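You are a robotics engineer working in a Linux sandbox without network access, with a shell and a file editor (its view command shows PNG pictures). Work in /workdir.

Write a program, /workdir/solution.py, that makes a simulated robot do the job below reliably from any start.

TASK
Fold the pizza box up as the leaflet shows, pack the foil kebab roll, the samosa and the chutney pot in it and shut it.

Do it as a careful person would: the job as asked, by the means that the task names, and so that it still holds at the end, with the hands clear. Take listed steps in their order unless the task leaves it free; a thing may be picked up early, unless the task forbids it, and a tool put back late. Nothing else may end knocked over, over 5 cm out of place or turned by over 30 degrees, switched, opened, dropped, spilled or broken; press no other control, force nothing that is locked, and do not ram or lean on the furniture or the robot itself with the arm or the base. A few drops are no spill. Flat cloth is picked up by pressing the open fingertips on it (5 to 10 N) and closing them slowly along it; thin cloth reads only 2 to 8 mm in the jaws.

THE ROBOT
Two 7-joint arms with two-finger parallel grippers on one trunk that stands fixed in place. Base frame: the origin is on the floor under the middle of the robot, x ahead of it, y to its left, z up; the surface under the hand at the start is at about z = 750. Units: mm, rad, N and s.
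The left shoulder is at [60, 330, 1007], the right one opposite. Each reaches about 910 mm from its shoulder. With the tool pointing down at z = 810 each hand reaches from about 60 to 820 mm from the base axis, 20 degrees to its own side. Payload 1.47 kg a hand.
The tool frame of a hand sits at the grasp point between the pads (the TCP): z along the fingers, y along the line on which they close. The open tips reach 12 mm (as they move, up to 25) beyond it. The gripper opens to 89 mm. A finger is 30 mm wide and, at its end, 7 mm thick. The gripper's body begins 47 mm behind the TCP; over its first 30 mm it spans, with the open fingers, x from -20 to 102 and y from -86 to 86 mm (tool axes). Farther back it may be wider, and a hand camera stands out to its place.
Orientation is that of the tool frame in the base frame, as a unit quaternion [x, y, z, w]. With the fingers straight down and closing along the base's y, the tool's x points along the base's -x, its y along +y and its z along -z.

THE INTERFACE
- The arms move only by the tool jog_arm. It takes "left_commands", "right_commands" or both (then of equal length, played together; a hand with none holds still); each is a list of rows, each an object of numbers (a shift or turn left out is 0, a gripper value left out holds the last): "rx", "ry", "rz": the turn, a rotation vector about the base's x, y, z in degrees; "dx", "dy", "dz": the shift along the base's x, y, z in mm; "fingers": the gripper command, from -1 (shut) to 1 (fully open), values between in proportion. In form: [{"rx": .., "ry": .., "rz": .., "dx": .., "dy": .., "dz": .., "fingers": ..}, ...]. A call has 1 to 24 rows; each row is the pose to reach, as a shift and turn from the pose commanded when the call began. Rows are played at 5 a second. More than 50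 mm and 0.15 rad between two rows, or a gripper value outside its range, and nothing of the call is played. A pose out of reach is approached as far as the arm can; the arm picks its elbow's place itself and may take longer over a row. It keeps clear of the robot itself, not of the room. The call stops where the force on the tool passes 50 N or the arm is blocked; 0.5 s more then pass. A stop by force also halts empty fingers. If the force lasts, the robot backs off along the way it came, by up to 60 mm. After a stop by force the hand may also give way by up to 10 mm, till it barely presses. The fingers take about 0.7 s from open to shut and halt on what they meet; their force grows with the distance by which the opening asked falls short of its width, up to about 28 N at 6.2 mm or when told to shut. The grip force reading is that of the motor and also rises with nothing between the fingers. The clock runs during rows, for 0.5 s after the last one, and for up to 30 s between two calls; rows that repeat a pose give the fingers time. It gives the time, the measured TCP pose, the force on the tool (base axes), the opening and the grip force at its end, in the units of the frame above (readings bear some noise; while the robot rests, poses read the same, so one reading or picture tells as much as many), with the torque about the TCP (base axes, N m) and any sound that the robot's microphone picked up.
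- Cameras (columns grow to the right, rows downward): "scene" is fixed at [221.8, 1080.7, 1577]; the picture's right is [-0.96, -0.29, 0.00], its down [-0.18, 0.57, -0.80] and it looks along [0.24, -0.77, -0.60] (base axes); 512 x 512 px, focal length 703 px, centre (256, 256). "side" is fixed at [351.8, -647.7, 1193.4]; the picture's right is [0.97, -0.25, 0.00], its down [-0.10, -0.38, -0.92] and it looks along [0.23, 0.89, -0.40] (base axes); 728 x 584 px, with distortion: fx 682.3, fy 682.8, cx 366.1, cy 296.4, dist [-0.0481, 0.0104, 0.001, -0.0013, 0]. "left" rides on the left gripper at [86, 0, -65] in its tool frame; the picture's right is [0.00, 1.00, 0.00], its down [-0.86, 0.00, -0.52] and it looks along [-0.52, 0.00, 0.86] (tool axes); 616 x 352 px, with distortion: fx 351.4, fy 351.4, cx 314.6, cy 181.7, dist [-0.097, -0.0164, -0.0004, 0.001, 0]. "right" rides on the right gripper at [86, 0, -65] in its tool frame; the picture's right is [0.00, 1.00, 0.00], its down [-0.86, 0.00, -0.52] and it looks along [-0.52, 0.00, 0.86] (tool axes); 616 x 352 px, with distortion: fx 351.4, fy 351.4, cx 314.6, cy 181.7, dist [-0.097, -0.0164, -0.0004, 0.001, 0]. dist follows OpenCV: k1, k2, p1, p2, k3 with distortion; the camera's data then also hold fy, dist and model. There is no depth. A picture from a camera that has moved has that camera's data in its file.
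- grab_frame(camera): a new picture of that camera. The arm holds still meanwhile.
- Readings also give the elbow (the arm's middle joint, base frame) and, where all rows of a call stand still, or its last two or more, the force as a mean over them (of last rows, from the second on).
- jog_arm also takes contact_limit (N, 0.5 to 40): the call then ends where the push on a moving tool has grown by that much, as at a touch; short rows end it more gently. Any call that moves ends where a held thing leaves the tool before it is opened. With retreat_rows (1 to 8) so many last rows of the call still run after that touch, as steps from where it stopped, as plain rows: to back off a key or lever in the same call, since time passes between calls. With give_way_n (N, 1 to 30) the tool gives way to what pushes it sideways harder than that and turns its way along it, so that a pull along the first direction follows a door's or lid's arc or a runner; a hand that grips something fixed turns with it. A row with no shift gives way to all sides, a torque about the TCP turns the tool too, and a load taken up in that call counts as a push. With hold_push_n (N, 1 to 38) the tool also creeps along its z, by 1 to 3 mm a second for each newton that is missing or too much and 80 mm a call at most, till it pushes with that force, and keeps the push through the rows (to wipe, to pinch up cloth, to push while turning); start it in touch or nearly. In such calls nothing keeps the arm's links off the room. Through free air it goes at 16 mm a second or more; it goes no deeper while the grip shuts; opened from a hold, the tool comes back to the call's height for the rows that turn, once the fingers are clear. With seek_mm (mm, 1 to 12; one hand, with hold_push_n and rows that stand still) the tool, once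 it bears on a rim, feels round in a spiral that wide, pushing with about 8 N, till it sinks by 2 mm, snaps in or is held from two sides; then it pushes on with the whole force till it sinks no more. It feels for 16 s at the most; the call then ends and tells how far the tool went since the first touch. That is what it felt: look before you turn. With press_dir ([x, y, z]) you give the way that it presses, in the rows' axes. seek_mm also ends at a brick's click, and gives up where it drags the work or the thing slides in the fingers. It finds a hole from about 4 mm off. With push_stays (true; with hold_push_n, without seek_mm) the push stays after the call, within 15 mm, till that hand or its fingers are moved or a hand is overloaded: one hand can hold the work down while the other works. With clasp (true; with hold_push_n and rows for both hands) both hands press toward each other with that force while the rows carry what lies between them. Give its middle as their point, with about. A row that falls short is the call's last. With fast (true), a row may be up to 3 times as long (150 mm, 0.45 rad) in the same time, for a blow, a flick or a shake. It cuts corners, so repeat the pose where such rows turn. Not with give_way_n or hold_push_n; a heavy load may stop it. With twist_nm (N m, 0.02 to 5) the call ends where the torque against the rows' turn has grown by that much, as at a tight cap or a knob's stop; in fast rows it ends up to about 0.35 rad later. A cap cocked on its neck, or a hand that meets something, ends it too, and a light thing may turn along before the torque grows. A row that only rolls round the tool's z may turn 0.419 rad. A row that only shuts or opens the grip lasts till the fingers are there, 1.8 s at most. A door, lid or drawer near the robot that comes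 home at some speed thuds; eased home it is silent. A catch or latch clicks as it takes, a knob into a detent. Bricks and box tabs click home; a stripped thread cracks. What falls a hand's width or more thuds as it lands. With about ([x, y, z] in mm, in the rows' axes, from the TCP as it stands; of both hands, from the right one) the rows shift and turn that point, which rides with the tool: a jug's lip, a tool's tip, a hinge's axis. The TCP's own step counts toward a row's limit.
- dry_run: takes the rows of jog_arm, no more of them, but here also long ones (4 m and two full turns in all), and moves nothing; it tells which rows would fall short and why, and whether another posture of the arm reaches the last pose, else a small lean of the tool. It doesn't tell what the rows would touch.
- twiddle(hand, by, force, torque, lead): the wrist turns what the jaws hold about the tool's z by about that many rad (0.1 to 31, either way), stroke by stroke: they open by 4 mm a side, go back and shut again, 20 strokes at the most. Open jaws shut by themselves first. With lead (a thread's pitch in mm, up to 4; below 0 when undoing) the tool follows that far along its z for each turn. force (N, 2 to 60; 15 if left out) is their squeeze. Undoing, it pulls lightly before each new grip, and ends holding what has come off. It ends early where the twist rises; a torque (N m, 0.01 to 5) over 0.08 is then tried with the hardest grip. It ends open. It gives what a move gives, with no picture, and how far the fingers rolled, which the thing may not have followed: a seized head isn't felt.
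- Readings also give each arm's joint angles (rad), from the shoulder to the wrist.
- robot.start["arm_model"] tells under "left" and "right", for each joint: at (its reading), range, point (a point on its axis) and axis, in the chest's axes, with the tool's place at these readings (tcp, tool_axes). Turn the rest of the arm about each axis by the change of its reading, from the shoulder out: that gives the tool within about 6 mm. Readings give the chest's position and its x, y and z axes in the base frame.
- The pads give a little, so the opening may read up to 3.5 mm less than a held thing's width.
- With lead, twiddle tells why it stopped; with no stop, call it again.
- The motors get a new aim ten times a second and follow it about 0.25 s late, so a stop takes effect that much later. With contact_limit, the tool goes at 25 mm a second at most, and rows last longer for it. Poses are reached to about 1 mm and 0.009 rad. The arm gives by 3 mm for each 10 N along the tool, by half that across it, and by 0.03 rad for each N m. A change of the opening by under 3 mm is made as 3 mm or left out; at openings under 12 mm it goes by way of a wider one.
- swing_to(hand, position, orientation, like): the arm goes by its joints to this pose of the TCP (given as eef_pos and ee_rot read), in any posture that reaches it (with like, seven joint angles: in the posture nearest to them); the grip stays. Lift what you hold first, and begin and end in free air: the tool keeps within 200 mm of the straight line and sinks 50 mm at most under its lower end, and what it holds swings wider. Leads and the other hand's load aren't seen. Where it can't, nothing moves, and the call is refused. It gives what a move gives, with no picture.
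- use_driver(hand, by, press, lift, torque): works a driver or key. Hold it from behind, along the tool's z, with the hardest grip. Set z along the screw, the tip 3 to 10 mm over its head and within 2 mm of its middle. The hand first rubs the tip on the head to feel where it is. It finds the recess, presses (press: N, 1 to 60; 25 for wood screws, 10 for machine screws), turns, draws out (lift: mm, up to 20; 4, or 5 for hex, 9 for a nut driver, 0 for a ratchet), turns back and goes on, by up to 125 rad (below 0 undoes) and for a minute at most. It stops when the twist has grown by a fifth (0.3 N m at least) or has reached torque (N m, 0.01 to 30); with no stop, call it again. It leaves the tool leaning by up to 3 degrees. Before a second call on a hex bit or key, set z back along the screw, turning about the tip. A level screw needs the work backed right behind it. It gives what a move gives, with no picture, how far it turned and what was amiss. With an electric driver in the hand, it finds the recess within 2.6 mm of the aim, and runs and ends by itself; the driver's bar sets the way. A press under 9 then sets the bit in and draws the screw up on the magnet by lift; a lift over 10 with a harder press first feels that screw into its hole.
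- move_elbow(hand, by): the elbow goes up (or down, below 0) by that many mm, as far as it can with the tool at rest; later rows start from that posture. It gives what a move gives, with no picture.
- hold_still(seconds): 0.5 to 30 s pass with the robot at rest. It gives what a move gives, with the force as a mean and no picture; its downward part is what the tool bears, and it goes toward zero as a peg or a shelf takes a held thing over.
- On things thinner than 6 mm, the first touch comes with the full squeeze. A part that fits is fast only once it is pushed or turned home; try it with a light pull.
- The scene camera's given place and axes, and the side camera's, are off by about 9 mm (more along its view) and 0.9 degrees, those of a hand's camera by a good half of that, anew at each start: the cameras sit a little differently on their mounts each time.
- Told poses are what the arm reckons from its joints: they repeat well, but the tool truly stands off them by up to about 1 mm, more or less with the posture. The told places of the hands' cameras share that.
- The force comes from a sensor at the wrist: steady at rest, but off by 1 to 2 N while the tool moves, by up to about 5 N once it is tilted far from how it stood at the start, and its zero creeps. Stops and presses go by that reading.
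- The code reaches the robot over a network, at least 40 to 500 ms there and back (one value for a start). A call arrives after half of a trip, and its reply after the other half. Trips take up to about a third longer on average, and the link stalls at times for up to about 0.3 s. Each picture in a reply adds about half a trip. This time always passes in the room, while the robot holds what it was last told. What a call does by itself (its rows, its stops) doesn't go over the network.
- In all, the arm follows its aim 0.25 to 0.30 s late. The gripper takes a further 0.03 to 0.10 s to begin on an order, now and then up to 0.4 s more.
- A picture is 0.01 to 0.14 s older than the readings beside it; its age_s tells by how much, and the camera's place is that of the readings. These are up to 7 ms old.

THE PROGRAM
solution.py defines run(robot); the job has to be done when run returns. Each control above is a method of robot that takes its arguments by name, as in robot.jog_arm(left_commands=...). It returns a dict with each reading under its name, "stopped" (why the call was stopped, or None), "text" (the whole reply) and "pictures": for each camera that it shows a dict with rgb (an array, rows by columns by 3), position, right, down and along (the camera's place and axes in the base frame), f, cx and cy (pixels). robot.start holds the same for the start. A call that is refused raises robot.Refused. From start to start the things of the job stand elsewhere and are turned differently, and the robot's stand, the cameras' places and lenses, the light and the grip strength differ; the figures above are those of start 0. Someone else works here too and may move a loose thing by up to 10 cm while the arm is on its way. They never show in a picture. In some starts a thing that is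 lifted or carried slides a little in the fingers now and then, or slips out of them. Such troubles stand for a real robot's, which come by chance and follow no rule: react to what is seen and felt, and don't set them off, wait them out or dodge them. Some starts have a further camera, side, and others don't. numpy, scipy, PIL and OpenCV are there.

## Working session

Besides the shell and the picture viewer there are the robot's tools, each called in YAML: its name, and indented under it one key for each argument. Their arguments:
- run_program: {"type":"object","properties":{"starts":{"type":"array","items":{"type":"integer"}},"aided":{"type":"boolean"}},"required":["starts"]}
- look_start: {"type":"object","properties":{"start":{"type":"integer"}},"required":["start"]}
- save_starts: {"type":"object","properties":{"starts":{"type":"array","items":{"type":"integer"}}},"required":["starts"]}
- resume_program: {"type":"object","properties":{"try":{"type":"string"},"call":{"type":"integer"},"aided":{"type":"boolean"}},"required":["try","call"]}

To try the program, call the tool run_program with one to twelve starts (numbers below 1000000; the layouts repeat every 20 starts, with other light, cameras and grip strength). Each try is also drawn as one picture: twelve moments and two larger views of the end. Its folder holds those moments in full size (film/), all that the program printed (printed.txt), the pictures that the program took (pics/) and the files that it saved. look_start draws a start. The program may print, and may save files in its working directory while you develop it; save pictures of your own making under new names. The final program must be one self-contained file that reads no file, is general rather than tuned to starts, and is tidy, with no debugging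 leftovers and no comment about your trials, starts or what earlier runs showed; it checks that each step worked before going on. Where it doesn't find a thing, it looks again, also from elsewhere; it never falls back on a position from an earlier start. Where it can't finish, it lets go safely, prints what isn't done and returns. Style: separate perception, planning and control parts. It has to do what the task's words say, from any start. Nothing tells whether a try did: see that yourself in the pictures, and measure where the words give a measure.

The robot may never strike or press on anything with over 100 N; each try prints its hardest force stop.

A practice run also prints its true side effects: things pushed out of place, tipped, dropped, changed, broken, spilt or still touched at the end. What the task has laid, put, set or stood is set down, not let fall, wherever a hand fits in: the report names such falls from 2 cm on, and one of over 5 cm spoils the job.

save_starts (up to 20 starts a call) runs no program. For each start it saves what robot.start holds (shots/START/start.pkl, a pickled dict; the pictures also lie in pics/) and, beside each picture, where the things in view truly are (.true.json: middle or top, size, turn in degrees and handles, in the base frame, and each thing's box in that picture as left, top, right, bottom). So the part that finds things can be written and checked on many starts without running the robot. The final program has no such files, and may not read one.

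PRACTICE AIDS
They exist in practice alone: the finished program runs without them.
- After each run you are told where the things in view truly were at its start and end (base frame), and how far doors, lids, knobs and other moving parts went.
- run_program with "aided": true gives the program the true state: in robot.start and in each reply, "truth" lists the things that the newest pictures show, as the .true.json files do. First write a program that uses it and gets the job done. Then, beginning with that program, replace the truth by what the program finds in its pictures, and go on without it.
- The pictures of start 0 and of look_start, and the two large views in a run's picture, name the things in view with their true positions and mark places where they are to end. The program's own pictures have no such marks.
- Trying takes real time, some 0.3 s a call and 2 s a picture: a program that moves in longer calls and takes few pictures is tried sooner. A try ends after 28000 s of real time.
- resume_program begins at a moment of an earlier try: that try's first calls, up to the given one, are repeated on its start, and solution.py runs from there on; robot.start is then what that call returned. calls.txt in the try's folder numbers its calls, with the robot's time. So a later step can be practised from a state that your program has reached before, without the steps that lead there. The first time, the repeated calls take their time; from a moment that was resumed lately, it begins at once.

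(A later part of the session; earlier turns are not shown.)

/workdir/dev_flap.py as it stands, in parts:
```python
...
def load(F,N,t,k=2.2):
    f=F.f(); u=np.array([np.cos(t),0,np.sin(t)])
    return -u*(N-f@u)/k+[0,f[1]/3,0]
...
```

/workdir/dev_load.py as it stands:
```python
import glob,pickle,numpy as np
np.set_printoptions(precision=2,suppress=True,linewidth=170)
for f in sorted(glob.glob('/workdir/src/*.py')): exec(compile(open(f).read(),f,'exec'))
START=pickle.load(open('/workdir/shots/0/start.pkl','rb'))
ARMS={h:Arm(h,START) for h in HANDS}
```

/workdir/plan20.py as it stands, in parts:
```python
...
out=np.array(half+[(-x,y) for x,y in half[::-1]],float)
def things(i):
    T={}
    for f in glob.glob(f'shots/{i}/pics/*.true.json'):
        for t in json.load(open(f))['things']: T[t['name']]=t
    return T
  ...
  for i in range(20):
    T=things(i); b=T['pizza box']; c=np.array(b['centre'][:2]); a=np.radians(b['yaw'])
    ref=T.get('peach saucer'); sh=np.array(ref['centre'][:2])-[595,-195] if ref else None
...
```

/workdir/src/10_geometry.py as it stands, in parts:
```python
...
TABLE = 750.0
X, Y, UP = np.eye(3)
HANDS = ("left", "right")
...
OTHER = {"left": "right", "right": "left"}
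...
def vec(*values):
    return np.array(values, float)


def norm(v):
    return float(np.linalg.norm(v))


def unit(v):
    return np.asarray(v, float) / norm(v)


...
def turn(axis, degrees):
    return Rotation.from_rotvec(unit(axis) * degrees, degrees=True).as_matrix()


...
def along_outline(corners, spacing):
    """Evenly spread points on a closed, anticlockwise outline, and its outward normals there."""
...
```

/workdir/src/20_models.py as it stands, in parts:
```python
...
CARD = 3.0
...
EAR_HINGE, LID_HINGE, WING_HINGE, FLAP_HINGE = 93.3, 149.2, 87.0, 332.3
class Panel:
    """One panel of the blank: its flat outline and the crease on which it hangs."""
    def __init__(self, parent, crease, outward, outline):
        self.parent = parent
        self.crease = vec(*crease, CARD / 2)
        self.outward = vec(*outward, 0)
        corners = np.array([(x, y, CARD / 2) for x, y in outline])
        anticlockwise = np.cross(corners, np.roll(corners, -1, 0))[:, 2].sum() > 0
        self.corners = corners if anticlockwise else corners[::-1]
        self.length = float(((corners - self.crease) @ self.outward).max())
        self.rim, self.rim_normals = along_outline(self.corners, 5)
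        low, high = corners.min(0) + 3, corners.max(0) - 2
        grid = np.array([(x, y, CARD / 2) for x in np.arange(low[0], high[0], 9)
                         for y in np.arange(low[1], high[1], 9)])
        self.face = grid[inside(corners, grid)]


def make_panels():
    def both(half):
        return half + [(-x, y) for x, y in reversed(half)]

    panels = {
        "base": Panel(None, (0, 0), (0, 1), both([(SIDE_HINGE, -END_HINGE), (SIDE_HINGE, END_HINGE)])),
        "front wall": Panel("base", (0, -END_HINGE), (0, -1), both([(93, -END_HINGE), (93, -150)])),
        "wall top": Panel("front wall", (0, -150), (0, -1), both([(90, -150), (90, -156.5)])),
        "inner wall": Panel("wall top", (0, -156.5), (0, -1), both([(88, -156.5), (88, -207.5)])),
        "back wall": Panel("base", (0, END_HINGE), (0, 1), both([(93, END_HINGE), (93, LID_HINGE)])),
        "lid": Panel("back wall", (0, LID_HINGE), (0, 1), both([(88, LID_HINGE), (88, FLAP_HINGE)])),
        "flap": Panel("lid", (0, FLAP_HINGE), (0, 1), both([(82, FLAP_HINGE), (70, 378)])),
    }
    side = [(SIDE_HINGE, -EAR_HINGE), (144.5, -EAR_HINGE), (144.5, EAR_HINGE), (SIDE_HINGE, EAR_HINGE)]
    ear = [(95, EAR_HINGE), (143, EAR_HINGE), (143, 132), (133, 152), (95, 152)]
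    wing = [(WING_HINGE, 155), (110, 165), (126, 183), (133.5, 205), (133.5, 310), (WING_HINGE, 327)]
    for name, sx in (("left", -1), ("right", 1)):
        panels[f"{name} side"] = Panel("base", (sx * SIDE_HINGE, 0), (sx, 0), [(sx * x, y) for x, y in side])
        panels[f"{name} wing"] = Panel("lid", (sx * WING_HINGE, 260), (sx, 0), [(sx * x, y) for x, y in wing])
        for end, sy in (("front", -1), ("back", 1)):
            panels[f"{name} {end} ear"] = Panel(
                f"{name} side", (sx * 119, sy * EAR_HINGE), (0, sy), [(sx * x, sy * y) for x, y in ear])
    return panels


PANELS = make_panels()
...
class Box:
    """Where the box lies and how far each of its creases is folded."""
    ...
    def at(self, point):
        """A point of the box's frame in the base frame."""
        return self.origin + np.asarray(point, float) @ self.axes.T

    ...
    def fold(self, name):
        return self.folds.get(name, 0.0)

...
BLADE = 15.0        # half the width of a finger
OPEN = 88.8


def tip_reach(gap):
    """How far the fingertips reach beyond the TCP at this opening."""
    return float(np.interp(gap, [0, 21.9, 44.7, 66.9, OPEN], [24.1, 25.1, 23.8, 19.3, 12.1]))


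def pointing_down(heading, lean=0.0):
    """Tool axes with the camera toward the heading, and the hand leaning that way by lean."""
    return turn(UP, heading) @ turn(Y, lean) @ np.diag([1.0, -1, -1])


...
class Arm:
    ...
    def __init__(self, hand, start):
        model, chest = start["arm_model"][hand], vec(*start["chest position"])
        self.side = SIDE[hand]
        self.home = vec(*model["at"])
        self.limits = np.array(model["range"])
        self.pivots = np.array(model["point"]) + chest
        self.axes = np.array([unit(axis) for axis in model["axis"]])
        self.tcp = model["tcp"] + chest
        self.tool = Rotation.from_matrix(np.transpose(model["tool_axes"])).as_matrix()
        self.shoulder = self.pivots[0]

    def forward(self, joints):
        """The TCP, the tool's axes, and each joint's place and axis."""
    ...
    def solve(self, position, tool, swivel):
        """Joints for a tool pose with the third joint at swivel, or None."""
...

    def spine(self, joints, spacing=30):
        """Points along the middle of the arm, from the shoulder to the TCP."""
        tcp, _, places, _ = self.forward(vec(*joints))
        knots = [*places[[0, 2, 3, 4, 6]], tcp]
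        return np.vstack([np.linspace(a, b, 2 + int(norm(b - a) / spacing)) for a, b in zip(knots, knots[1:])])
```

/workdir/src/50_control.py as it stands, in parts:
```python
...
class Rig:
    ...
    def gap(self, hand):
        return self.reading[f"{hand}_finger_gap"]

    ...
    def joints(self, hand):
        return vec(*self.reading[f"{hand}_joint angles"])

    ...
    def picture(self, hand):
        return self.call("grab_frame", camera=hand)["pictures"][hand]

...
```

```bash
cd /workdir && cat > src/30_perception.py <<'E'

# ======================================================================================
# Perception
# ======================================================================================
# Colours are log ratios, (R/B, G*G/(R*B)), taken against the table's white: shade drops out.

CARD_COLOUR = vec(0.44, 0.11)


def log_colour(rgb):
    r, g, b = np.log(np.asarray(rgb, np.float32) + 1).transpose(2, 0, 1)
    return np.dstack([r - b, 2 * g - r - b])


def white_of(pictures):
    """The table's colour in a camera: the common colour that has the card's beside it."""
    bin_size, half = 0.01, 100
    rgb = np.vstack([cv2.GaussianBlur(picture["rgb"], (0, 0), 1.5) for picture in pictures])
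    colours = log_colour(rgb)[rgb.max(2) > 60]
    edges = (np.arange(-half, half + 2) - 0.5) * bin_size
    counts = ndimage.gaussian_filter(np.histogram2d(*colours.T, bins=(edges, edges))[0], 2)
    paired = counts * ndimage.shift(ndimage.maximum_filter(counts, 5), -CARD_COLOUR / bin_size, order=1)
    return (np.array(np.unravel_index(paired.argmax(), paired.shape)) - half) * bin_size


def sample(image, pixels):
    """An image's values at (column, row) places; zero outside it."""
    flat = pixels.reshape(-1, 2)
    values = ndimage.map_coordinates(image, [flat[:, 1], flat[:, 0]], output=np.float32, order=1)
    return values.reshape(pixels.shape[:-1])


@dataclass
class Camera:
    """A hand camera: its white, and how far it sits off its told place (3 in mm, 3 in degrees)."""
    white: np.ndarray
    offset: np.ndarray = field(default_factory=lambda: np.zeros(6))


class View:
    """One picture, freed of lens distortion and sorted into card, not card and unseen."""

    MARGIN = (32, 16)

    def __init__(self, picture, camera, gap, other_arm):
        self.camera = camera
        self.told = vec(*picture["position"]), np.column_stack([picture[k] for k in ("right", "down", "along")])
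        self.focal = vec(picture["f"], picture.get("fy", picture["f"]))
        self.centre = vec(picture["cx"], picture["cy"]) + self.MARGIN
        height, width = picture["rgb"].shape[:2]
        self.shape = height + 2 * self.MARGIN[1], width + 2 * self.MARGIN[0]
        maps = cv2.initUndistortRectifyMap(
            self.matrix(self.centre - self.MARGIN), vec(*picture.get("dist", np.zeros(5))), None,
            self.matrix(self.centre), self.shape[::-1], cv2.CV_32FC1)
        rgb = cv2.remap(np.float32(picture["rgb"]), *maps, cv2.INTER_LINEAR, borderMode=cv2.BORDER_REPLICATE)
        framed = (maps[0] > 1) & (maps[0] < width - 2) & (maps[1] > 1) & (maps[1] < height - 2)
        self.seen = np.float32(framed & ~self.robot_mask(gap, other_arm))
        self.light = np.log(rgb.mean(2) + 1)
        self.colour = log_colour(cv2.GaussianBlur(rgb, (0, 0), 0.7)) - np.float32(camera.white)
        warm, green = self.colour.transpose(2, 0, 1)
        share = warm / CARD_COLOUR[0]
        off_hue = np.abs(cv2.GaussianBlur(green - share * CARD_COLOUR[1], (0, 0), 1.0))
        self.card = np.float32(np.clip(share, 0, 1) * np.clip((0.2 - off_hue) / 0.08, 0, 1)
                               * np.clip((2.2 - share) / 0.4, 0, 1) * (rgb.max(2) > 22))
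        self.evidence = (2 * self.card - 1) * self.seen

    def matrix(self, centre):
        return np.array([[self.focal[0], 0, centre[0]], [0, self.focal[1], centre[1]], [0, 0, 1]])

    def place(self, offset=None):
        offset = self.camera.offset if offset is None else offset
        position, axes = self.told
        return position + axes @ offset[:3], axes @ Rotation.from_rotvec(offset[3:], degrees=True).as_matrix()

    def project(self, points, offset=None):
        position, axes = self.place(offset)
        local = (points - position) @ axes
        return self.centre + self.focal * local[..., :2] / np.maximum(local[..., 2:], 5)

    def paint(self, outlines):
        """A mask of the pixels that polygons in space cover."""
        mask = np.zeros(self.shape, np.uint8)
        for outline in outlines:
            cv2.fillPoly(mask, [np.int32(np.round(self.project(outline) * 8))], 1, shift=3)
        return mask

    def robot_mask(self, gap, other_arm):
        """The pixels taken by the hand's own fingers and by the other arm, given as spheres."""
        mask = np.zeros(self.shape, np.uint8)
        position, axes = self.told
        tool = axes @ CAMERA_AXES.T
        for block in finger_blocks(gap, grow=3.5):
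            pixels = self.project(position + (block - CAMERA_PLACE) @ tool.T)
            cv2.fillConvexPoly(mask, cv2.convexHull(np.int32(pixels)), 1)
        for *centre, radius in other_arm:
            ball = centre + radius * BALL
            if ((ball - position) @ axes[:, 2]).min() > 20:
                cv2.fillConvexPoly(mask, cv2.convexHull(np.int32(self.project(ball))), 1)
        return mask > 0

    def silhouette(self, box):
        outlines = []
        for name, (axes, shift) in box.frames().items():
            rim = PANELS[name].outline @ axes.T + shift
            outlines += [rim + axes[:, 2] * CARD / 2, rim - axes[:, 2] * CARD / 2]
        return self.paint(outlines)

    def match(self, box):
        """Card pixels less other pixels within the box's silhouette."""
        return float((self.evidence * self.silhouette(box)).sum())

    def edges(self, box, span):
        """Look across the box's silhouette, span pixels either way, for where the card ends."""
        covered = np.float32(self.silhouette(box))
        found = []
        for index, (name, (axes, shift)) in enumerate(box.frames().items()):
            panel = PANELS[name]
            faces = np.stack([panel.rim + UP * CARD / 2, panel.rim - UP * CARD / 2])
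            pixels = self.project(faces @ axes.T + shift)
            tangents = self.project((faces[0] + np.cross(UP, panel.rim_normals)) @ axes.T + shift) - pixels[0]
            across = tangents[:, ::-1] * [1, -1] / (np.linalg.norm(tangents, axis=1)[:, None] + 1e-9)
            for normals in (across, -across):
                outer = ((pixels * normals).sum(2).argmax(0), np.arange(len(normals)))
                probes = pixels[outer][:, None] + normals[:, None] * vec(-4, -2, 1.5, 3, 5)[:, None]
                cover = sample(covered, probes)
                keep = (cover[:, :2].min(1) > 0.5) & (cover[:, 2:].max(1) < 0.5)
                keep &= sample(self.seen, probes).min(1) > 0.9
                found.append(np.column_stack([np.full(len(keep), index), faces[outer], pixels[outer], normals])[keep])
        found = np.vstack(found)
        pixels, normals = found[:, 4:6], found[:, 6:]
        steps = np.arange(-span - 4, span + 4.1, 0.5)
        lines = pixels[:, None] + normals[:, None] * steps[:, None]
        kernel = np.r_[np.ones(7), 0, -np.ones(7)] / 7
        fall = ndimage.correlate1d(sample(self.card, lines), kernel)
        fall *= ndimage.minimum_filter1d(sample(self.seen, lines), len(kernel)) > 0.9
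        best = (fall * (1 - 0.3 * np.abs(steps) / span))[:, 8:-8].argmax(1) + 8
        before, peak, after = (fall[np.arange(len(best)), best + k] for k in (-1, 0, 1))
        fine = np.clip(0.25 * (after - before) / np.maximum(2 * peak - before - after, 1e-3), -0.5, 0.5)
        return Edges(found[:, 0].astype(int), found[:, 1:4], normals,
                     (pixels * normals).sum(1) + steps[best] + fine, peak > 0.45)


@dataclass
class Edges:
    """Silhouette points: their panel and flat place, and where along its normal each was seen."""
    panel: np.ndarray
    flat: np.ndarray
    normal: np.ndarray
    seen_at: np.ndarray
    found: np.ndarray

    def misses(self, view, frames, offset=None):
        axes, shifts = (np.array(part)[self.panel] for part in zip(*frames.values()))
        pixels = view.project(np.einsum("nij,nj->ni", axes, self.flat) + shifts, offset)
        return (pixels * self.normal).sum(1) - self.seen_at


def fit_box(views, box, calibrate=False, spans=(12, 8, 5, 3)):
    """Fit the box's place and its folded creases, and at wish the cameras' offsets, to the views.

    Gives the box and the share of its silhouette that lies on an edge of card.
    """
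    creases = [name for name in PANELS if box.fold(name)]
    cameras = list({id(view.camera): view.camera for view in views}.values()) if calibrate else []
    prior = np.r_[box.x, box.y, box.yaw, [box.fold(name) for name in creases], np.zeros(6 * len(cameras))]
    spread = np.r_[10, 10, 3, [1.5] * len(creases), [2, 2, 2, 0.2, 0.2, 0.2] * len(cameras)]

    def unpack(values):
        for camera, offset in zip(cameras, values[3 + len(creases):].reshape(-1, 6)):
            camera.offset = offset
        return Box(*values[:3], {**box.folds, **dict(zip(creases, values[3:]))})

    def misses(values):
        frames = unpack(values).frames()
        return np.concatenate([e.misses(view, frames) for e, view in zip(edges, views)])

    values = prior.copy()
    for span in spans:
        edges = [view.edges(unpack(values), span) for view in views]
        found = np.concatenate([e.found for e in edges])
        for scale in (span / 2, span / 3, span / 4):
            miss = misses(values)
            slopes = np.column_stack([(misses(values + step) - miss) / 0.01 for step in 0.01 * np.eye(len(values))])
            weighted = slopes.T * found / (1 + (miss / scale) ** 2) ** 2
            values = values - np.linalg.solve(weighted @ slopes + np.diag(spread ** -2.0),
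                                              weighted @ miss + (values - prior) / spread ** 2)
    on_edge = found & (np.abs(misses(values)) < 1.5)
    return unpack(values), on_edge.sum() / max(len(on_edge), 40)


class Chart:
    """A grid over the table, rows along x and columns along y."""

    def __init__(self, low, high, cell):
        self.low, self.cell = vec(*low), cell
        self.xy = np.dstack(np.meshgrid(*(np.arange(a, b, cell) for a, b in zip(low, high)), indexing="ij"))
        self.shape = self.xy.shape[:2]

    def points(self, height):
        return np.dstack([self.xy, np.full(self.shape, TABLE + height)])

    def of(self, view, image, height=0.0):
        """An image of a view, laid out on the level plane at this height."""
        pixels = np.float32(view.project(self.points(height)))
        return cv2.remap(image, pixels[..., 0], pixels[..., 1], cv2.INTER_LINEAR)

    def read(self, values, points):
        return sample(values, (points[..., 1::-1] - self.low[::-1]) / self.cell)


def search_box(views, box):
    """The place, anywhere before the robot, at which the box's shape covers most card."""
    cell, reach, layer = 6, 66, 20
    chart = Chart((-250, -850), (1300, 900), cell)
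    shape = np.vstack(list(replace(box, x=0, y=0, yaw=0).points("face").values())) - UP * TABLE
    levels = np.round(shape[:, 2] / layer).astype(int)
    evidence = {}
    for level in set(levels):
        count = sum(chart.of(view, view.seen, level * layer) for view in views)
        evidence[level] = sum(chart.of(view, view.evidence, level * layer) for view in views) / np.maximum(count, 1)
    best, most = box, -np.inf
    for yaw in box.yaw + np.arange(-60, 61, 3):
        cells = np.clip(np.round((shape @ turn(UP, yaw).T)[:, :2] / cell).astype(int) + reach, 0, 2 * reach)
        score = 0
        for level, layer_evidence in evidence.items():
            stamp = np.zeros((2 * reach + 1,) * 2, np.float32)
            np.add.at(stamp, tuple(cells[levels == level].T), 1)
            score = score + cv2.matchTemplate(layer_evidence, stamp, cv2.TM_CCORR)
        if score.max() > most:
            row, column = np.unravel_index(score.argmax(), score.shape)
            x, y = chart.xy[row + reach, column + reach]
            best, most = replace(box, x=x, y=y, yaw=yaw), score.max()
    return best

E
python3 - <<'E'
import re
p='/workdir/src/20_models.py'; s=open(p).read()
s=s.replace('''        self.rim, self.rim_normals = along_outline(self.corners, 5)
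''','''        self.rim, self.rim_normals = along_outline(self.corners, 5)
        self.outline = np.vstack([np.linspace(a, b, 12, endpoint=False)
                                  for a, b in zip(self.corners, np.roll(self.corners, -1, 0))])
''')
s=s.replace('''OPEN = 88.8

''','''OPEN = 88.8
CAMERA_PLACE = vec(86, 0, -65)
CAMERA_AXES = np.column_stack([Y, unit([-0.856, 0, -0.517]), unit([-0.517, 0, 0.856])])
BALL = np.array([unit(v) for v in itertools.product((-1, 0, 1), repeat=3) if any(v)])

''')
s=s.replace('''def pointing_down(''','''def block(xs, ys, zs):
    return np.array(list(itertools.product(xs, ys, zs)), float)


def finger_blocks(gap, grow=0.0):
    """The corners, in the tool's frame, of blocks that enclose the fingers and their links."""
    tip, face = tip_reach(gap) + grow, gap / 2 - grow
    parts = [(BLADE, 7, 0, 40), (10, 14, 10, 45), (BLADE + 3, 27, 38, 75), (BLADE + 3, 42, 66, 100)]
    return [block((-wide - grow, wide + grow), (side * face, side * (face + thick + 2 * grow)), (tip - near, tip - far))
            for wide, thick, near, far in parts for side in (-1, 1)]


def pointing_down(''')
s=s.replace('''    def spine(self, joints, spacing=30):
        """Points along the middle of the arm, from the shoulder to the TCP."""
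        tcp, _, places, _ = self.forward(vec(*joints))
        knots = [*places[[0, 2, 3, 4, 6]], tcp]
        return np.vstack([np.linspace(a, b, 2 + int(norm(b - a) / spacing)) for a, b in zip(knots, knots[1:])])
''','''    def spheres(self, joints):
        """Rows of centre and radius of spheres that enclose the arm and its hand."""
        tcp, tool, places, _ = self.forward(joints)
        knots = [*places[[0, 2, 3, 4, 6]], tcp - 85 * tool[:, 2]]
        arm = np.vstack([np.linspace(a, b, 2 + int(norm(b - a) / 30)) for a, b in zip(knots, knots[1:])])
        hand = np.array([(0, 0, 12, 22), (0, 0, -10, 30), (0, 0, -35, 42), (0, 0, -55, 55),
                         (55, 0, -85, 30), (92, 0, -76, 34), (-45, 0, -100, 35)])
        return np.vstack([np.c_[arm, np.full(len(arm), 64)], np.c_[tcp + hand[:, :3] @ tool.T, hand[:, 3]]])
''')
open(p,'w').write(s)
E
cat >> dev_load.py <<'E'
import cv2
def overlay(v,box,scale=1):
    im=np.clip(np.exp(v.light)[...,None]*np.dstack([np.exp(-v.colour[...,0]/2-v.colour[...,1]/6),np.exp(v.colour[...,1]/3),np.exp(v.colour[...,0]/2-v.colour[...,1]/6)])*1.25,0,255)
    im=(im*(0.6+0.4*v.seen[...,None])).astype(np.uint8); im[...,0]=np.where(v.seen<.5,np.minimum(255,im[...,0].astype(int)+60),im[...,0])
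    im=cv2.resize(im,None,fx=scale,fy=scale,interpolation=cv2.INTER_CUBIC)
    if box is not None:
        e=v.edges(box,3); fr=box.frames(); m=e.misses(v,fr)
        A,S=(np.array(p)[e.panel] for p in zip(*fr.values())); px=v.project(np.einsum('nij,nj->ni',A,e.flat)+S)
        for p,f,d in zip(px,e.found,m): cv2.circle(im,tuple(np.int32(((p+.5)*scale-.5)*8)),8,(0,200,0) if f and abs(d)<1.5 else (0,0,255),-1,cv2.LINE_AA,3)
    return im
def grid(ims,cols,path):
    h,w=max(i.shape[0] for i in ims),max(i.shape[1] for i in ims)
    ims=[cv2.copyMakeBorder(i if i.ndim==3 else cv2.cvtColor(i,cv2.COLOR_GRAY2BGR),0,h-i.shape[0],0,w-i.shape[1],0) for i in ims]; ims+= [ims[0]*0]*(-len(ims)%cols)
    cv2.imwrite(path,np.vstack([np.hstack(ims[k:k+cols]) for k in range(0,len(ims),cols)]))
def survey_views(i,run='052'):
    L=pickle.load(open(f'/workdir/runs/{run}_start{i}/log.pkl','rb'))
    cams={h:Camera(white_of([s['pic'] for s in L if s['hand']==h])) for h in HANDS}
    return cams,[View(s['pic'],cams[s['hand']],s['reading'][s['hand']+'_finger_gap'],ARMS[OTHER[s['hand']]].spheres(vec(*s['reading'][OTHER[s['hand']]+'_joint angles']))) for s in L]
def true_box(T):
    """least squares pose from the truth's panel middles"""
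    t=T['pizza box']; b=Box(*t['centre'][:2],t['yaw'])
    return b
E
cat > t.py <<'E'
from dev_load import *
from plan20 import things
import time
for i in (1,5,7,9,11,14,18,2):
    t0=time.time(); cams,V=survey_views(i); t1=time.time()
    b0=search_box(V,Box()); t2=time.time(); b,q=fit_box(V,b0,True,(16,12,8,5,3,3)); t3=time.time()
    T=things(i); t=T['pizza box']
    print(i,vec(b0.x,b0.y,b0.yaw),vec(b.x,b.y,b.yaw),t['centre'][:2],t['yaw'],round(q,2),*[(c.white,c.offset) for c in cams.values()],vec(t1-t0,t2-t1,t3-t2))
    print('   single',*[(lambda r:np.r_[r[0].x-b.x,r[0].y-b.y,r[0].yaw-b.yaw,r[1]])(fit_box([v],b)) for v in V[2:]])
    if i==9: grid([overlay(v,b) for v in V],2,'v/a.png')
E
python3 t.py
```

```text
1 [374.  50.   9.] [375.6   47.06  10.6 ] [376.0, 47.0] 10.0 0.83 (array([0.26, 0.03]), array([ 2.22, -0.83, -0.46, -0.34,  0.25, -0.27])) (array([0.11, 0.07]), array([-3.53,  3.94, -5.27, -0.26, -0.22, -0.14])) [0.3  0.07 0.45]
   single [-0.12  0.17 -0.15  0.93] [-0.55  1.4   0.34  0.84] [ 0.24 -0.16  0.02  0.7 ] [0.1  0.05 0.21 0.81] [ 0.13 -0.32  0.11  0.81] [ 0.34  1.41 -0.22  0.89]
5 [584. 152.  33.] [582.48 153.92  32.33] [582.0, 154.0] 32.0 0.83 (array([ 0.04, -0.01]), array([  2.38,  -1.99, -11.56,   0.19,   0.15,  -0.09])) (array([ 0.03, -0.02]), array([-0.71, -1.36, -3.12, -0.28,  0.2 ,  0.12])) [0.31 0.07 0.44]
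   single [ 0.15  0.01 -0.03  0.89] [0.63 0.84 0.37 0.88] [-0.27  0.07  0.09  0.74] [ 0.7  -0.47 -0.49  0.89] [ 0.24 -0.09  0.07  0.86] [0.68 0.94 0.02 0.88]
7 [554. -64.  18.] [552.02 -64.8   17.85] [552.0, -64.0] 18.0 0.86 (array([0.14, 0.05]), array([-2.13,  2.02,  3.57, -0.28,  0.08,  0.34])) (array([0.1 , 0.07]), array([ 2.79,  3.75,  1.13, -0.25, -0.15, -0.11])) [0.26 0.07 0.46]
   single [ 0.67  0.22 -0.01  0.9 ] [ 0.78  0.34 -0.02  0.87] [0.06 0.1  0.07 0.9 ] [ 0.05 -0.37  0.12  0.76] [ 0.01 -0.54  0.08  0.86] [ 0.35  0.18 -0.16  0.92]
9 [554.  38.  30.] [553.41  39.56  31.84] [553.0, 40.0] 32.0 0.83 (array([0.17, 0.02]), array([-5.04,  6.5 , 10.5 , -0.09, -0.33, -0.38])) (array([0.17, 0.  ]), array([ 0.66,  0.62, -5.77, -0.14,  0.02, -0.55])) [0.26 0.07 0.45]
   single [ 0.5   0.26 -0.11  0.86] [0.36 0.14 0.07 0.84] [ 0.08 -0.22  0.16  0.74] [ 0.46 -0.2  -0.26  0.82] [ 0.02 -0.23  0.03  0.8 ] [ 0.39  0.13 -0.12  0.91]
11 [422. 200.  12.] [418.41 198.73  11.59] [419.0, 198.0] 11.0 0.88 (array([0.18, 0.  ]), array([-3.9 , -1.63, -6.42,  0.01,  0.18,  0.25])) (array([0.09, 0.04]), array([-0.55, -2.43, -6.21, -0.18,  0.01, -0.49])) [0.27 0.07 0.46]
   single [ 0.22 -0.52  0.31  0.92] [-0.13  1.4   0.26  0.9 ] [ 0.16 -0.98 -0.02  0.85] [-0.17  1.69 -0.23  0.88] [ 0.15 -0.17 -0.44  0.87] [ 0.94  3.21 -0.4   0.9 ]
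14 [ 440. -130.   18.] [ 438.8  -134.53   19.18] [439.0, -134.0] 19.0 0.78 (array([0.22, 0.06]), array([-0.69,  4.6 ,  1.79,  0.77,  0.36, -0.06])) (array([0.14, 0.06]), array([-1.62, -4.15, -0.85, -0.09,  0.07, -0.24])) [0.27 0.07 0.48]
   single [ 0.22 -0.68  0.02  0.88] [ 0.08  0.67 -0.22  0.77] [ 1.22 -1.94  0.38  0.78] [-0.02  0.32  0.06  0.73] [ 5.32 -0.11  0.71  0.88] [ 0.74  0.06 -0.52  0.88]
18 [584. -82.  24.] [582.75 -84.58  22.74] [582.0, -84.0] 23.0 0.8 (array([0.16, 0.06]), array([-1.51,  4.96, -0.83, -0.43,  0.23, -0.07])) (array([0.13, 0.05]), array([ 6.88, -1.95, -0.26, -0.18, -0.41, -0.1 ])) [0.28 0.08 0.48]
   single [ 0.15 -0.69  0.07  0.86] [ 0.63  0.63 -0.3   0.89] [0.08 0.01 0.22 0.87] [ 0.14  0.03 -0.24  0.75] [ 0.9  -1.23  0.1   0.88] [ 0.59  0.05 -0.21  0.83]
2 [494. -22.   0.] [496.49 -21.2    1.36] [496.0, -21.0] 1.0 0.83 (array([0.18, 0.07]), array([ 0.68, -2.25,  4.54, -0.11,  0.7 , -0.02])) (array([0.15, 0.05]), array([-0.93, -3.8 , -6.53, -0.62, -0.15,  0.07])) [0.28 0.07 0.47]
   single [ 0.22 -0.12 -0.08  0.91] [ 0.26 -0.02  0.1   0.84] [0.14 0.36 0.02 0.83] [-0.08 -0.24 -0.06  0.68] [ 0.88 -0.94  0.21  0.9 ] [-0.05  0.02 -0.07  0.86]
```

View /workdir/v/a.png

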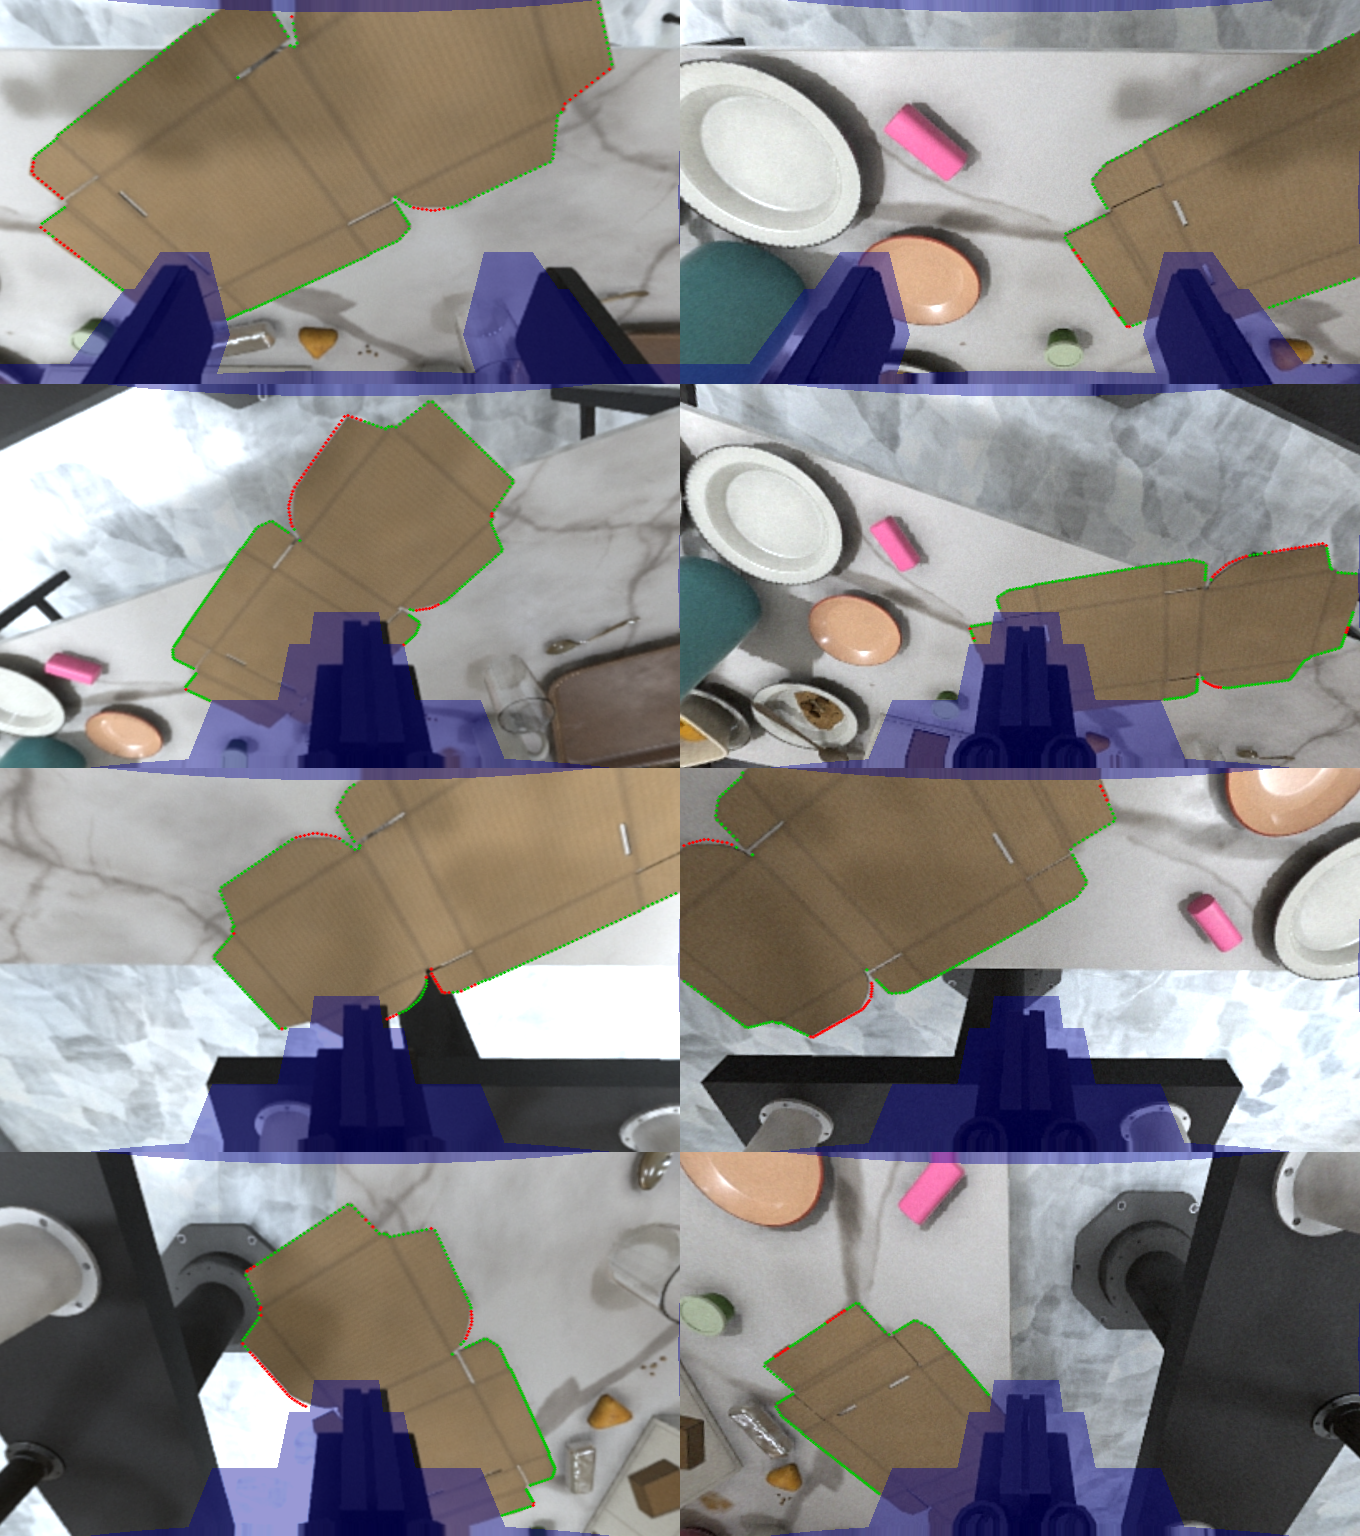

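```bash
cd /workdir && python3 - <<'E'
p='/workdir/src/30_perception.py'; s=open(p).read()
s=s.replace('''        best = (fall * (1 - 0.3 * np.abs(steps) / span))[:, 8:-8].argmax(1) + 8
        before, peak, after = (fall[np.arange(len(best)), best + k] for k in (-1, 0, 1))
        fine = np.clip(0.25 * (after - before) / np.maximum(2 * peak - before - after, 1e-3), -0.5, 0.5)
        return Edges(found[:, 0].astype(int), found[:, 1:4], normals,
                     (pixels * normals).sum(1) + steps[best] + fine, peak > 0.45)
''','''        best = (fall * (1 - 0.3 * np.abs(steps) / span))[:, 8:-8].argmax(1) + 8
        rows = np.arange(len(best))
        warmth = sample(self.warmth, lines)[rows[:, None], best[:, None] + np.arange(-8, 8)]
        high, low = warmth[:, :3].mean(1), warmth[:, -3:].mean(1)
        share = ((warmth[:, 3:-3] - low[:, None]) / np.maximum(high - low, 1)[:, None]).sum(1)
        fine = np.clip((share - 5.5) * 0.5, -2, 2)
        return Edges(found[:, 0].astype(int), found[:, 1:4], normals,
                     (pixels * normals).sum(1) + steps[best] + fine, fall[rows, best] > 0.45)
''')
s=s.replace('''        warm, green = self''','''        self.warmth = rgb[..., 0] - rgb[..., 2] * np.float32(np.exp(camera.white[0]))
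        warm, green = self''')
open(p,'w').write(s)
E
cat > t2.py <<'E'
from dev_load import *
from plan20 import things
xs=np.arange(-160,160,.5); ys=np.arange(-225,390,.5); G=np.dstack([*np.meshgrid(xs,ys,indexing='ij'),np.full((len(xs),len(ys)),3.)])
acc=np.zeros(G.shape[:2]); lum=acc.copy(); n=acc.copy()+1e-6; res={}
for i in (1,5,7,9,11,14,18,2):
    cams,V=survey_views(i); b,q=fit_box(V,search_box(V,Box()),True,(16,12,8,5,3,3)); t=things(i)['pizza box']
    print(i,vec(b.x,b.y,b.yaw),t['centre'][:2],t['yaw'],round(q,2),*[c.offset for c in cams.values()])
    for v in V:
        px=np.float32(v.project(b.at(G))); f=lambda im:cv2.remap(np.float32(im),px[...,0],px[...,1],cv2.INTER_LINEAR)
        w=f(v.seen)*(b.at(G)[...,0]>{1:250,11:250,14:300,7:350,2:350}.get(i,400)); acc+=w*f(v.warmth/np.exp(np.median(v.light[v.card>.8]))); n+=w
        e=v.edges(b,3); m=e.misses(v,b.frames())
        for k,fl,mm,fo in zip(e.panel,e.flat,m,e.found):
            if fo: res.setdefault((list(PANELS)[k],round(fl[0]),round(fl[1])),[]).append(mm)
im=acc/n; im=np.uint8(np.clip(im/np.percentile(im,70)*200,0,255)); im=cv2.cvtColor(cv2.resize(im,None,fx=1.4,fy=1.4),cv2.COLOR_GRAY2BGR)
for nme,p in PANELS.items():
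    for q in p.rim: cv2.circle(im,(int(((q[1]+225)*2.8+.2)*8),int(((q[0]+160)*2.8+.2)*8)),8,(0,0,255),-1,cv2.LINE_AA,3)
cv2.imwrite('v/a.png',im)
last=None
for k,v in res.items():
    if len(v)>=5 and k[1]>=0 : 
        pass
for nme in PANELS:
    print(nme,' '.join(f"({k[1]},{k[2]}){np.median(v):.1f}" for k,v in sorted(res.items()) if k[0]==nme and len(v)>=6 and abs(np.median(v))>.7))
E
python3 t2.py
```

```text
1 [375.68  47.13  10.52] [376.0, 47.0] 10.0 0.89 [ 1.92 -0.92  0.55 -0.33  0.29 -0.29] [-2.68  1.9  -3.59 -0.5  -0.32 -0.18]
5 [582.18 153.84  32.3 ] [582.0, 154.0] 32.0 0.88 [  2.23  -1.94 -10.61   0.23   0.18  -0.05] [-0.96 -2.08 -2.26 -0.32  0.22  0.07]
7 [551.86 -64.78  17.81] [552.0, -64.0] 18.0 0.89 [-1.77  2.07  4.52 -0.24  0.04  0.34] [ 2.71  3.19  1.64 -0.3  -0.13 -0.16]
9 [553.31  39.54  31.77] [553.0, 40.0] 32.0 0.88 [-5.35  5.8  11.7  -0.15 -0.29 -0.34] [ 0.58  0.03 -5.02 -0.2   0.03 -0.54]
11 [418.37 198.67  11.58] [419.0, 198.0] 11.0 0.88 [-3.65 -1.42 -5.5   0.07  0.15  0.27] [-0.13 -2.88 -5.01 -0.18  0.02 -0.46]
14 [ 438.71 -134.45   19.11] [439.0, -134.0] 19.0 0.85 [ 0.82  3.53  5.    0.69  0.18 -0.02] [-2.08 -5.11  0.02 -0.19  0.14 -0.33]
18 [582.4  -84.36  22.8 ] [582.0, -84.0] 23.0 0.85 [-1.15  4.25 -0.17 -0.51  0.19 -0.12] [ 6.9  -2.12  0.56 -0.18 -0.38 -0.21]
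2 [496.06 -21.17   1.4 ] [496.0, -21.0] 1.0 0.85 [ 1.32 -2.    6.04 -0.05  0.62 -0.13] [-0.98 -4.41 -5.72 -0.65 -0.14  0.05]
base 
front wall 
wall top (-90,-153)1.2 (90,-153)1.2
inner wall (-88,-205)1.4 (-88,-200)1.4 (-88,-195)1.1 (-88,-190)0.9 (-65,-208)-0.9 (-60,-208)-1.4 (-55,-208)-1.4 (-50,-208)-1.3 (-45,-208)-1.3 (-40,-208)-1.5 (-35,-208)-0.8 (35,-208)-1.1 (40,-208)-1.6 (45,-208)-1.6 (50,-208)-1.6 (55,-208)-1.5 (60,-208)-1.5 (65,-208)-0.9 (88,-205)1.6 (88,-200)1.4 (88,-195)1.2 (88,-190)1.0 (88,-185)0.8
back wall 
lid (-85,332)-0.8
flap 
left side 
left wing (-134,208)1.3 (-134,212)1.1 (-134,218)1.3 (-134,222)1.3 (-134,228)1.3 (-134,232)1.2 (-134,238)1.1 (-134,242)1.1 (-134,248)1.1 (-134,252)1.1 (-134,258)0.9 (-134,262)1.1 (-134,268)1.1 (-134,272)1.0 (-134,278)1.2 (-134,282)1.0 (-134,288)1.1 (-134,292)0.9 (-134,298)1.0 (-134,302)1.1 (-134,308)1.3 (-133,203)1.7 (-131,198)2.2 (-131,311)1.1 (-130,194)2.5 (-128,190)3.1 (-127,185)3.5 (-127,313)0.7 (-124,181)3.6 (-121,178)3.3 (-118,174)2.8 (-115,170)2.5 (-112,167)2.6 (-108,164)1.9 (-103,162)0.7
left front ear 
left back ear 
right side 
right wing (108,164)1.6 (112,167)2.2 (115,170)2.1 (118,174)2.3 (121,178)2.8 (122,314)0.8 (124,181)3.3 (127,185)3.2 (127,313)0.8 (128,190)2.6 (130,194)2.2 (131,198)1.8 (131,311)1.2 (133,203)1.3 (134,208)1.0 (134,212)0.8 (134,218)0.8 (134,222)0.8 (134,228)0.8 (134,232)0.8 (134,238)0.8 (134,242)0.8 (134,248)0.8 (134,252)0.8 (134,258)0.8 (134,262)0.8 (134,268)0.8 (134,272)0.9 (134,278)0.9 (134,282)0.8 (134,288)0.8 (134,292)0.9 (134,298)0.8 (134,302)0.7 (134,308)0.9
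right front ear 
right back ear (97,152)-1.0
```

View /workdir/v/a.png

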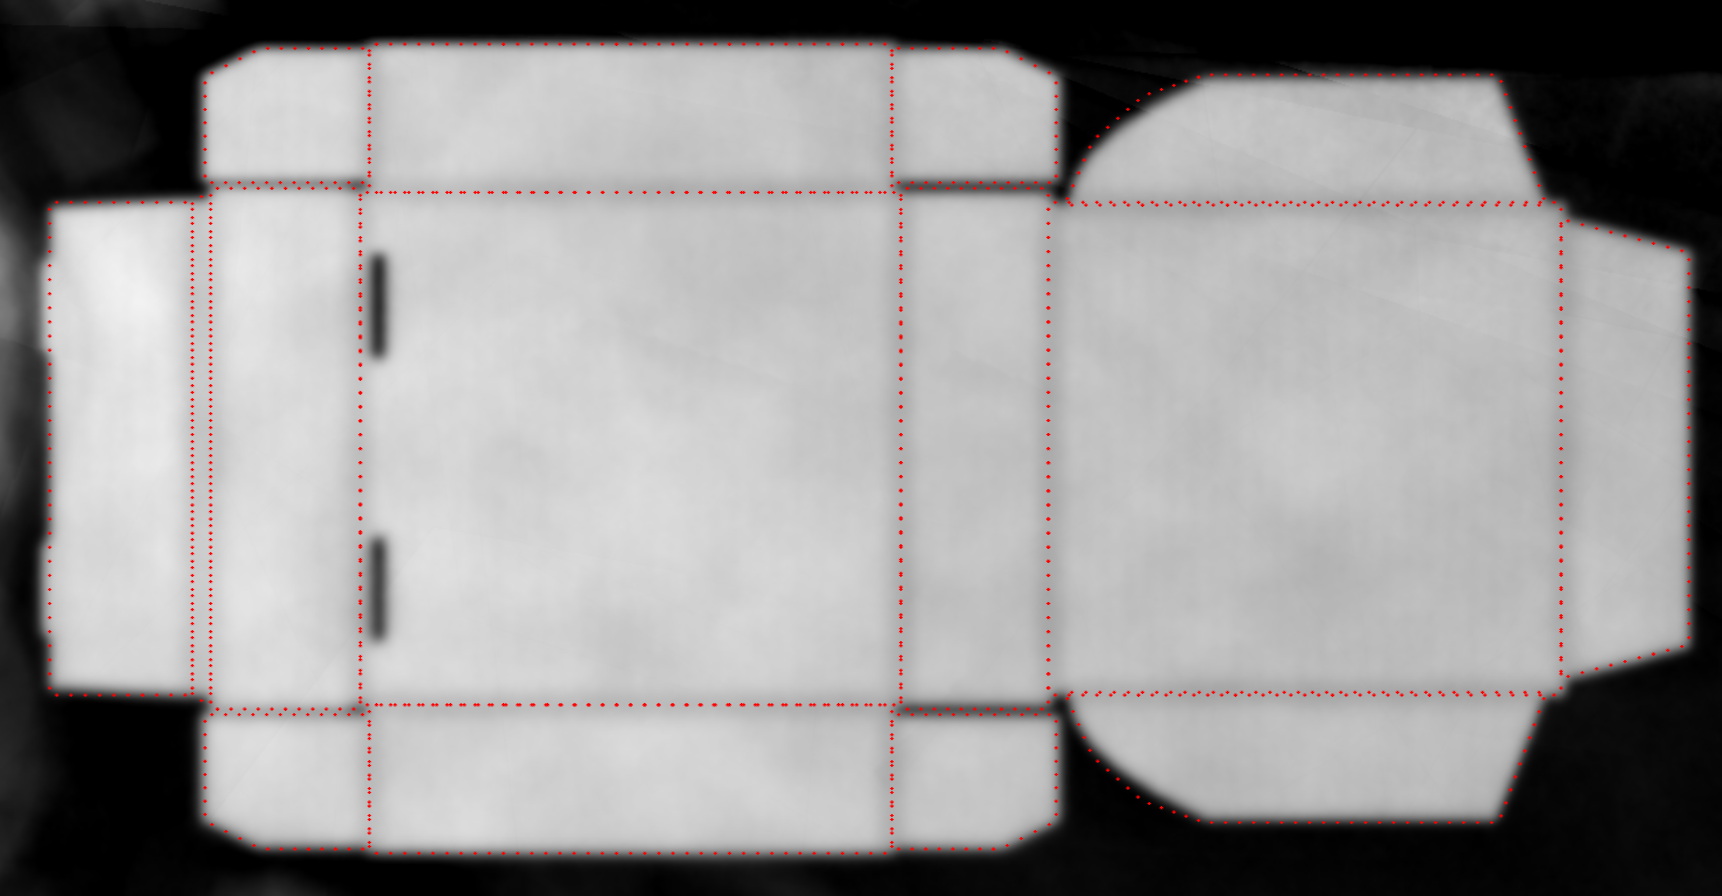

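```bash
cd /workdir && python3 - <<'E'
p='/workdir/src/20_models.py'; s=open(p).read()
s=s.replace('''both([(90, -150), (90, -156.5)])''','''both([(88.5, -150), (88.5, -156.5)])''')
s=s.replace('''        "inner wall": Panel("wall top", (0, -156.5), (0, -1), both([(88, -156.5), (88, -207.5)])),
''','''        "inner wall": Panel("wall top", (0, -156.5), (0, -1), both(
            [(88.5, -156.5), (86, -207.5), (68, -207.5), (67, -209.5), (34, -209.5), (33, -207.5)])),
''')
s=s.replace('''[(WING_HINGE, 155), (110, 165), (126, 183), (133.5, 205), (133.5, 310), (WING_HINGE, 327)]''','''[(WING_HINGE, 155), (98, 159.5), (108, 166.5), (116, 175), (123.5, 186), (132.4, 207),
            (132.4, 309.5), (WING_HINGE, 327)]''')
open(p,'w').write(s)
E
python3 t2.py | cut -c1-300
cat > t.py <<'E'
from dev_load import *
ims=[]
for i in (1,7,9,14):
    cams,V=survey_views(i); b,q=fit_box(V,search_box(V,Box()),True,(16,12,8,5,3,3))
    ch=Chart((150,-450),(900,650),2.5)
    def med(f,h=0):
        S=np.array([np.where(ch.of(v,v.seen,h)>.99,ch.of(v,np.float32(f(v)),h),np.nan) for v in V]); return S
    import warnings; warnings.simplefilter('ignore')
    def grad(v,ch_):
        g=cv2.GaussianBlur(ch_,(0,0),1.2); return np.hypot(cv2.Sobel(g,cv2.CV_32F,1,0),cv2.Sobel(g,cv2.CV_32F,0,1))/8
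    U=np.nanmedian(med(lambda v:v.colour[...,0]),0); W=np.nanmedian(med(lambda v:v.colour[...,1]),0)
    Gm=np.nanmedian(med(lambda v:grad(v,v.light)),0)
    ims+=[np.uint8(np.nan_to_num(np.clip(128+U*700,0,255))),np.uint8(np.nan_to_num(np.clip(np.hypot(U,W)*1000,0,255))),np.uint8(np.nan_to_num(np.clip(Gm*4000,0,255)))]
grid([i[::-1,::-1].copy() for i in ims],3,'v/a.png')
E
python3 t.py
```

```text
1 [376.05  47.27  10.48] [376.0, 47.0] 10.0 0.98 [ 1.87 -1.73  1.   -0.42  0.32 -0.37] [-2.47  1.66 -3.42 -0.51 -0.37 -0.06]
5 [582.2  153.84  32.23] [582.0, 154.0] 32.0 0.97 [  2.32  -2.31 -10.35   0.19   0.19  -0.01] [-1.46 -1.68 -2.17 -0.29  0.25  0.11]
7 [551.82 -64.77  17.78] [552.0, -64.0] 18.0 0.98 [-1.59  1.62  4.62 -0.3   0.03  0.36] [ 2.68  3.19  1.62 -0.29 -0.13 -0.15]
9 [553.29  39.51  31.69] [553.0, 40.0] 32.0 0.98 [-5.31  5.33 11.84 -0.21 -0.3  -0.33] [ 0.65 -0.2  -4.84 -0.22  0.02 -0.53]
11 [418.43 198.84  11.54] [419.0, 198.0] 11.0 0.98 [-3.49 -1.45 -5.55  0.07  0.14  0.26] [-0.01 -2.67 -4.65 -0.15  0.   -0.43]
14 [ 438.67 -134.3    19.15] [439.0, -134.0] 19.0 0.97 [ 0.55  3.8   5.33  0.71  0.18 -0.01] [-2.45 -5.21  0.19 -0.21  0.18 -0.41]
18 [582.3  -84.22  22.78] [582.0, -84.0] 23.0 0.94 [-0.3   4.43  0.33 -0.51  0.09 -0.11] [ 6.9  -2.22  0.66 -0.19 -0.37 -0.26]
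2 [495.91 -21.16   1.37] [496.0, -21.0] 1.0 0.96 [ 1.79 -2.66  6.4  -0.11  0.55 -0.12] [-0.93 -4.96 -5.65 -0.69 -0.14  0.07]
base 
front wall 
wall top 
inner wall 
back wall 
lid 
flap 
left side 
left wing (-124,188)1.1 (-122,184)1.2 (-120,180)1.1 (-117,177)0.9 (-114,173)0.8 (-110,169)0.7
left front ear 
left back ear 
right side 
right wing (117,177)0.9 (120,180)0.9 (122,184)1.1 (124,188)0.9 (126,192)0.7
right front ear 
right back ear (97,152)-0.7
```

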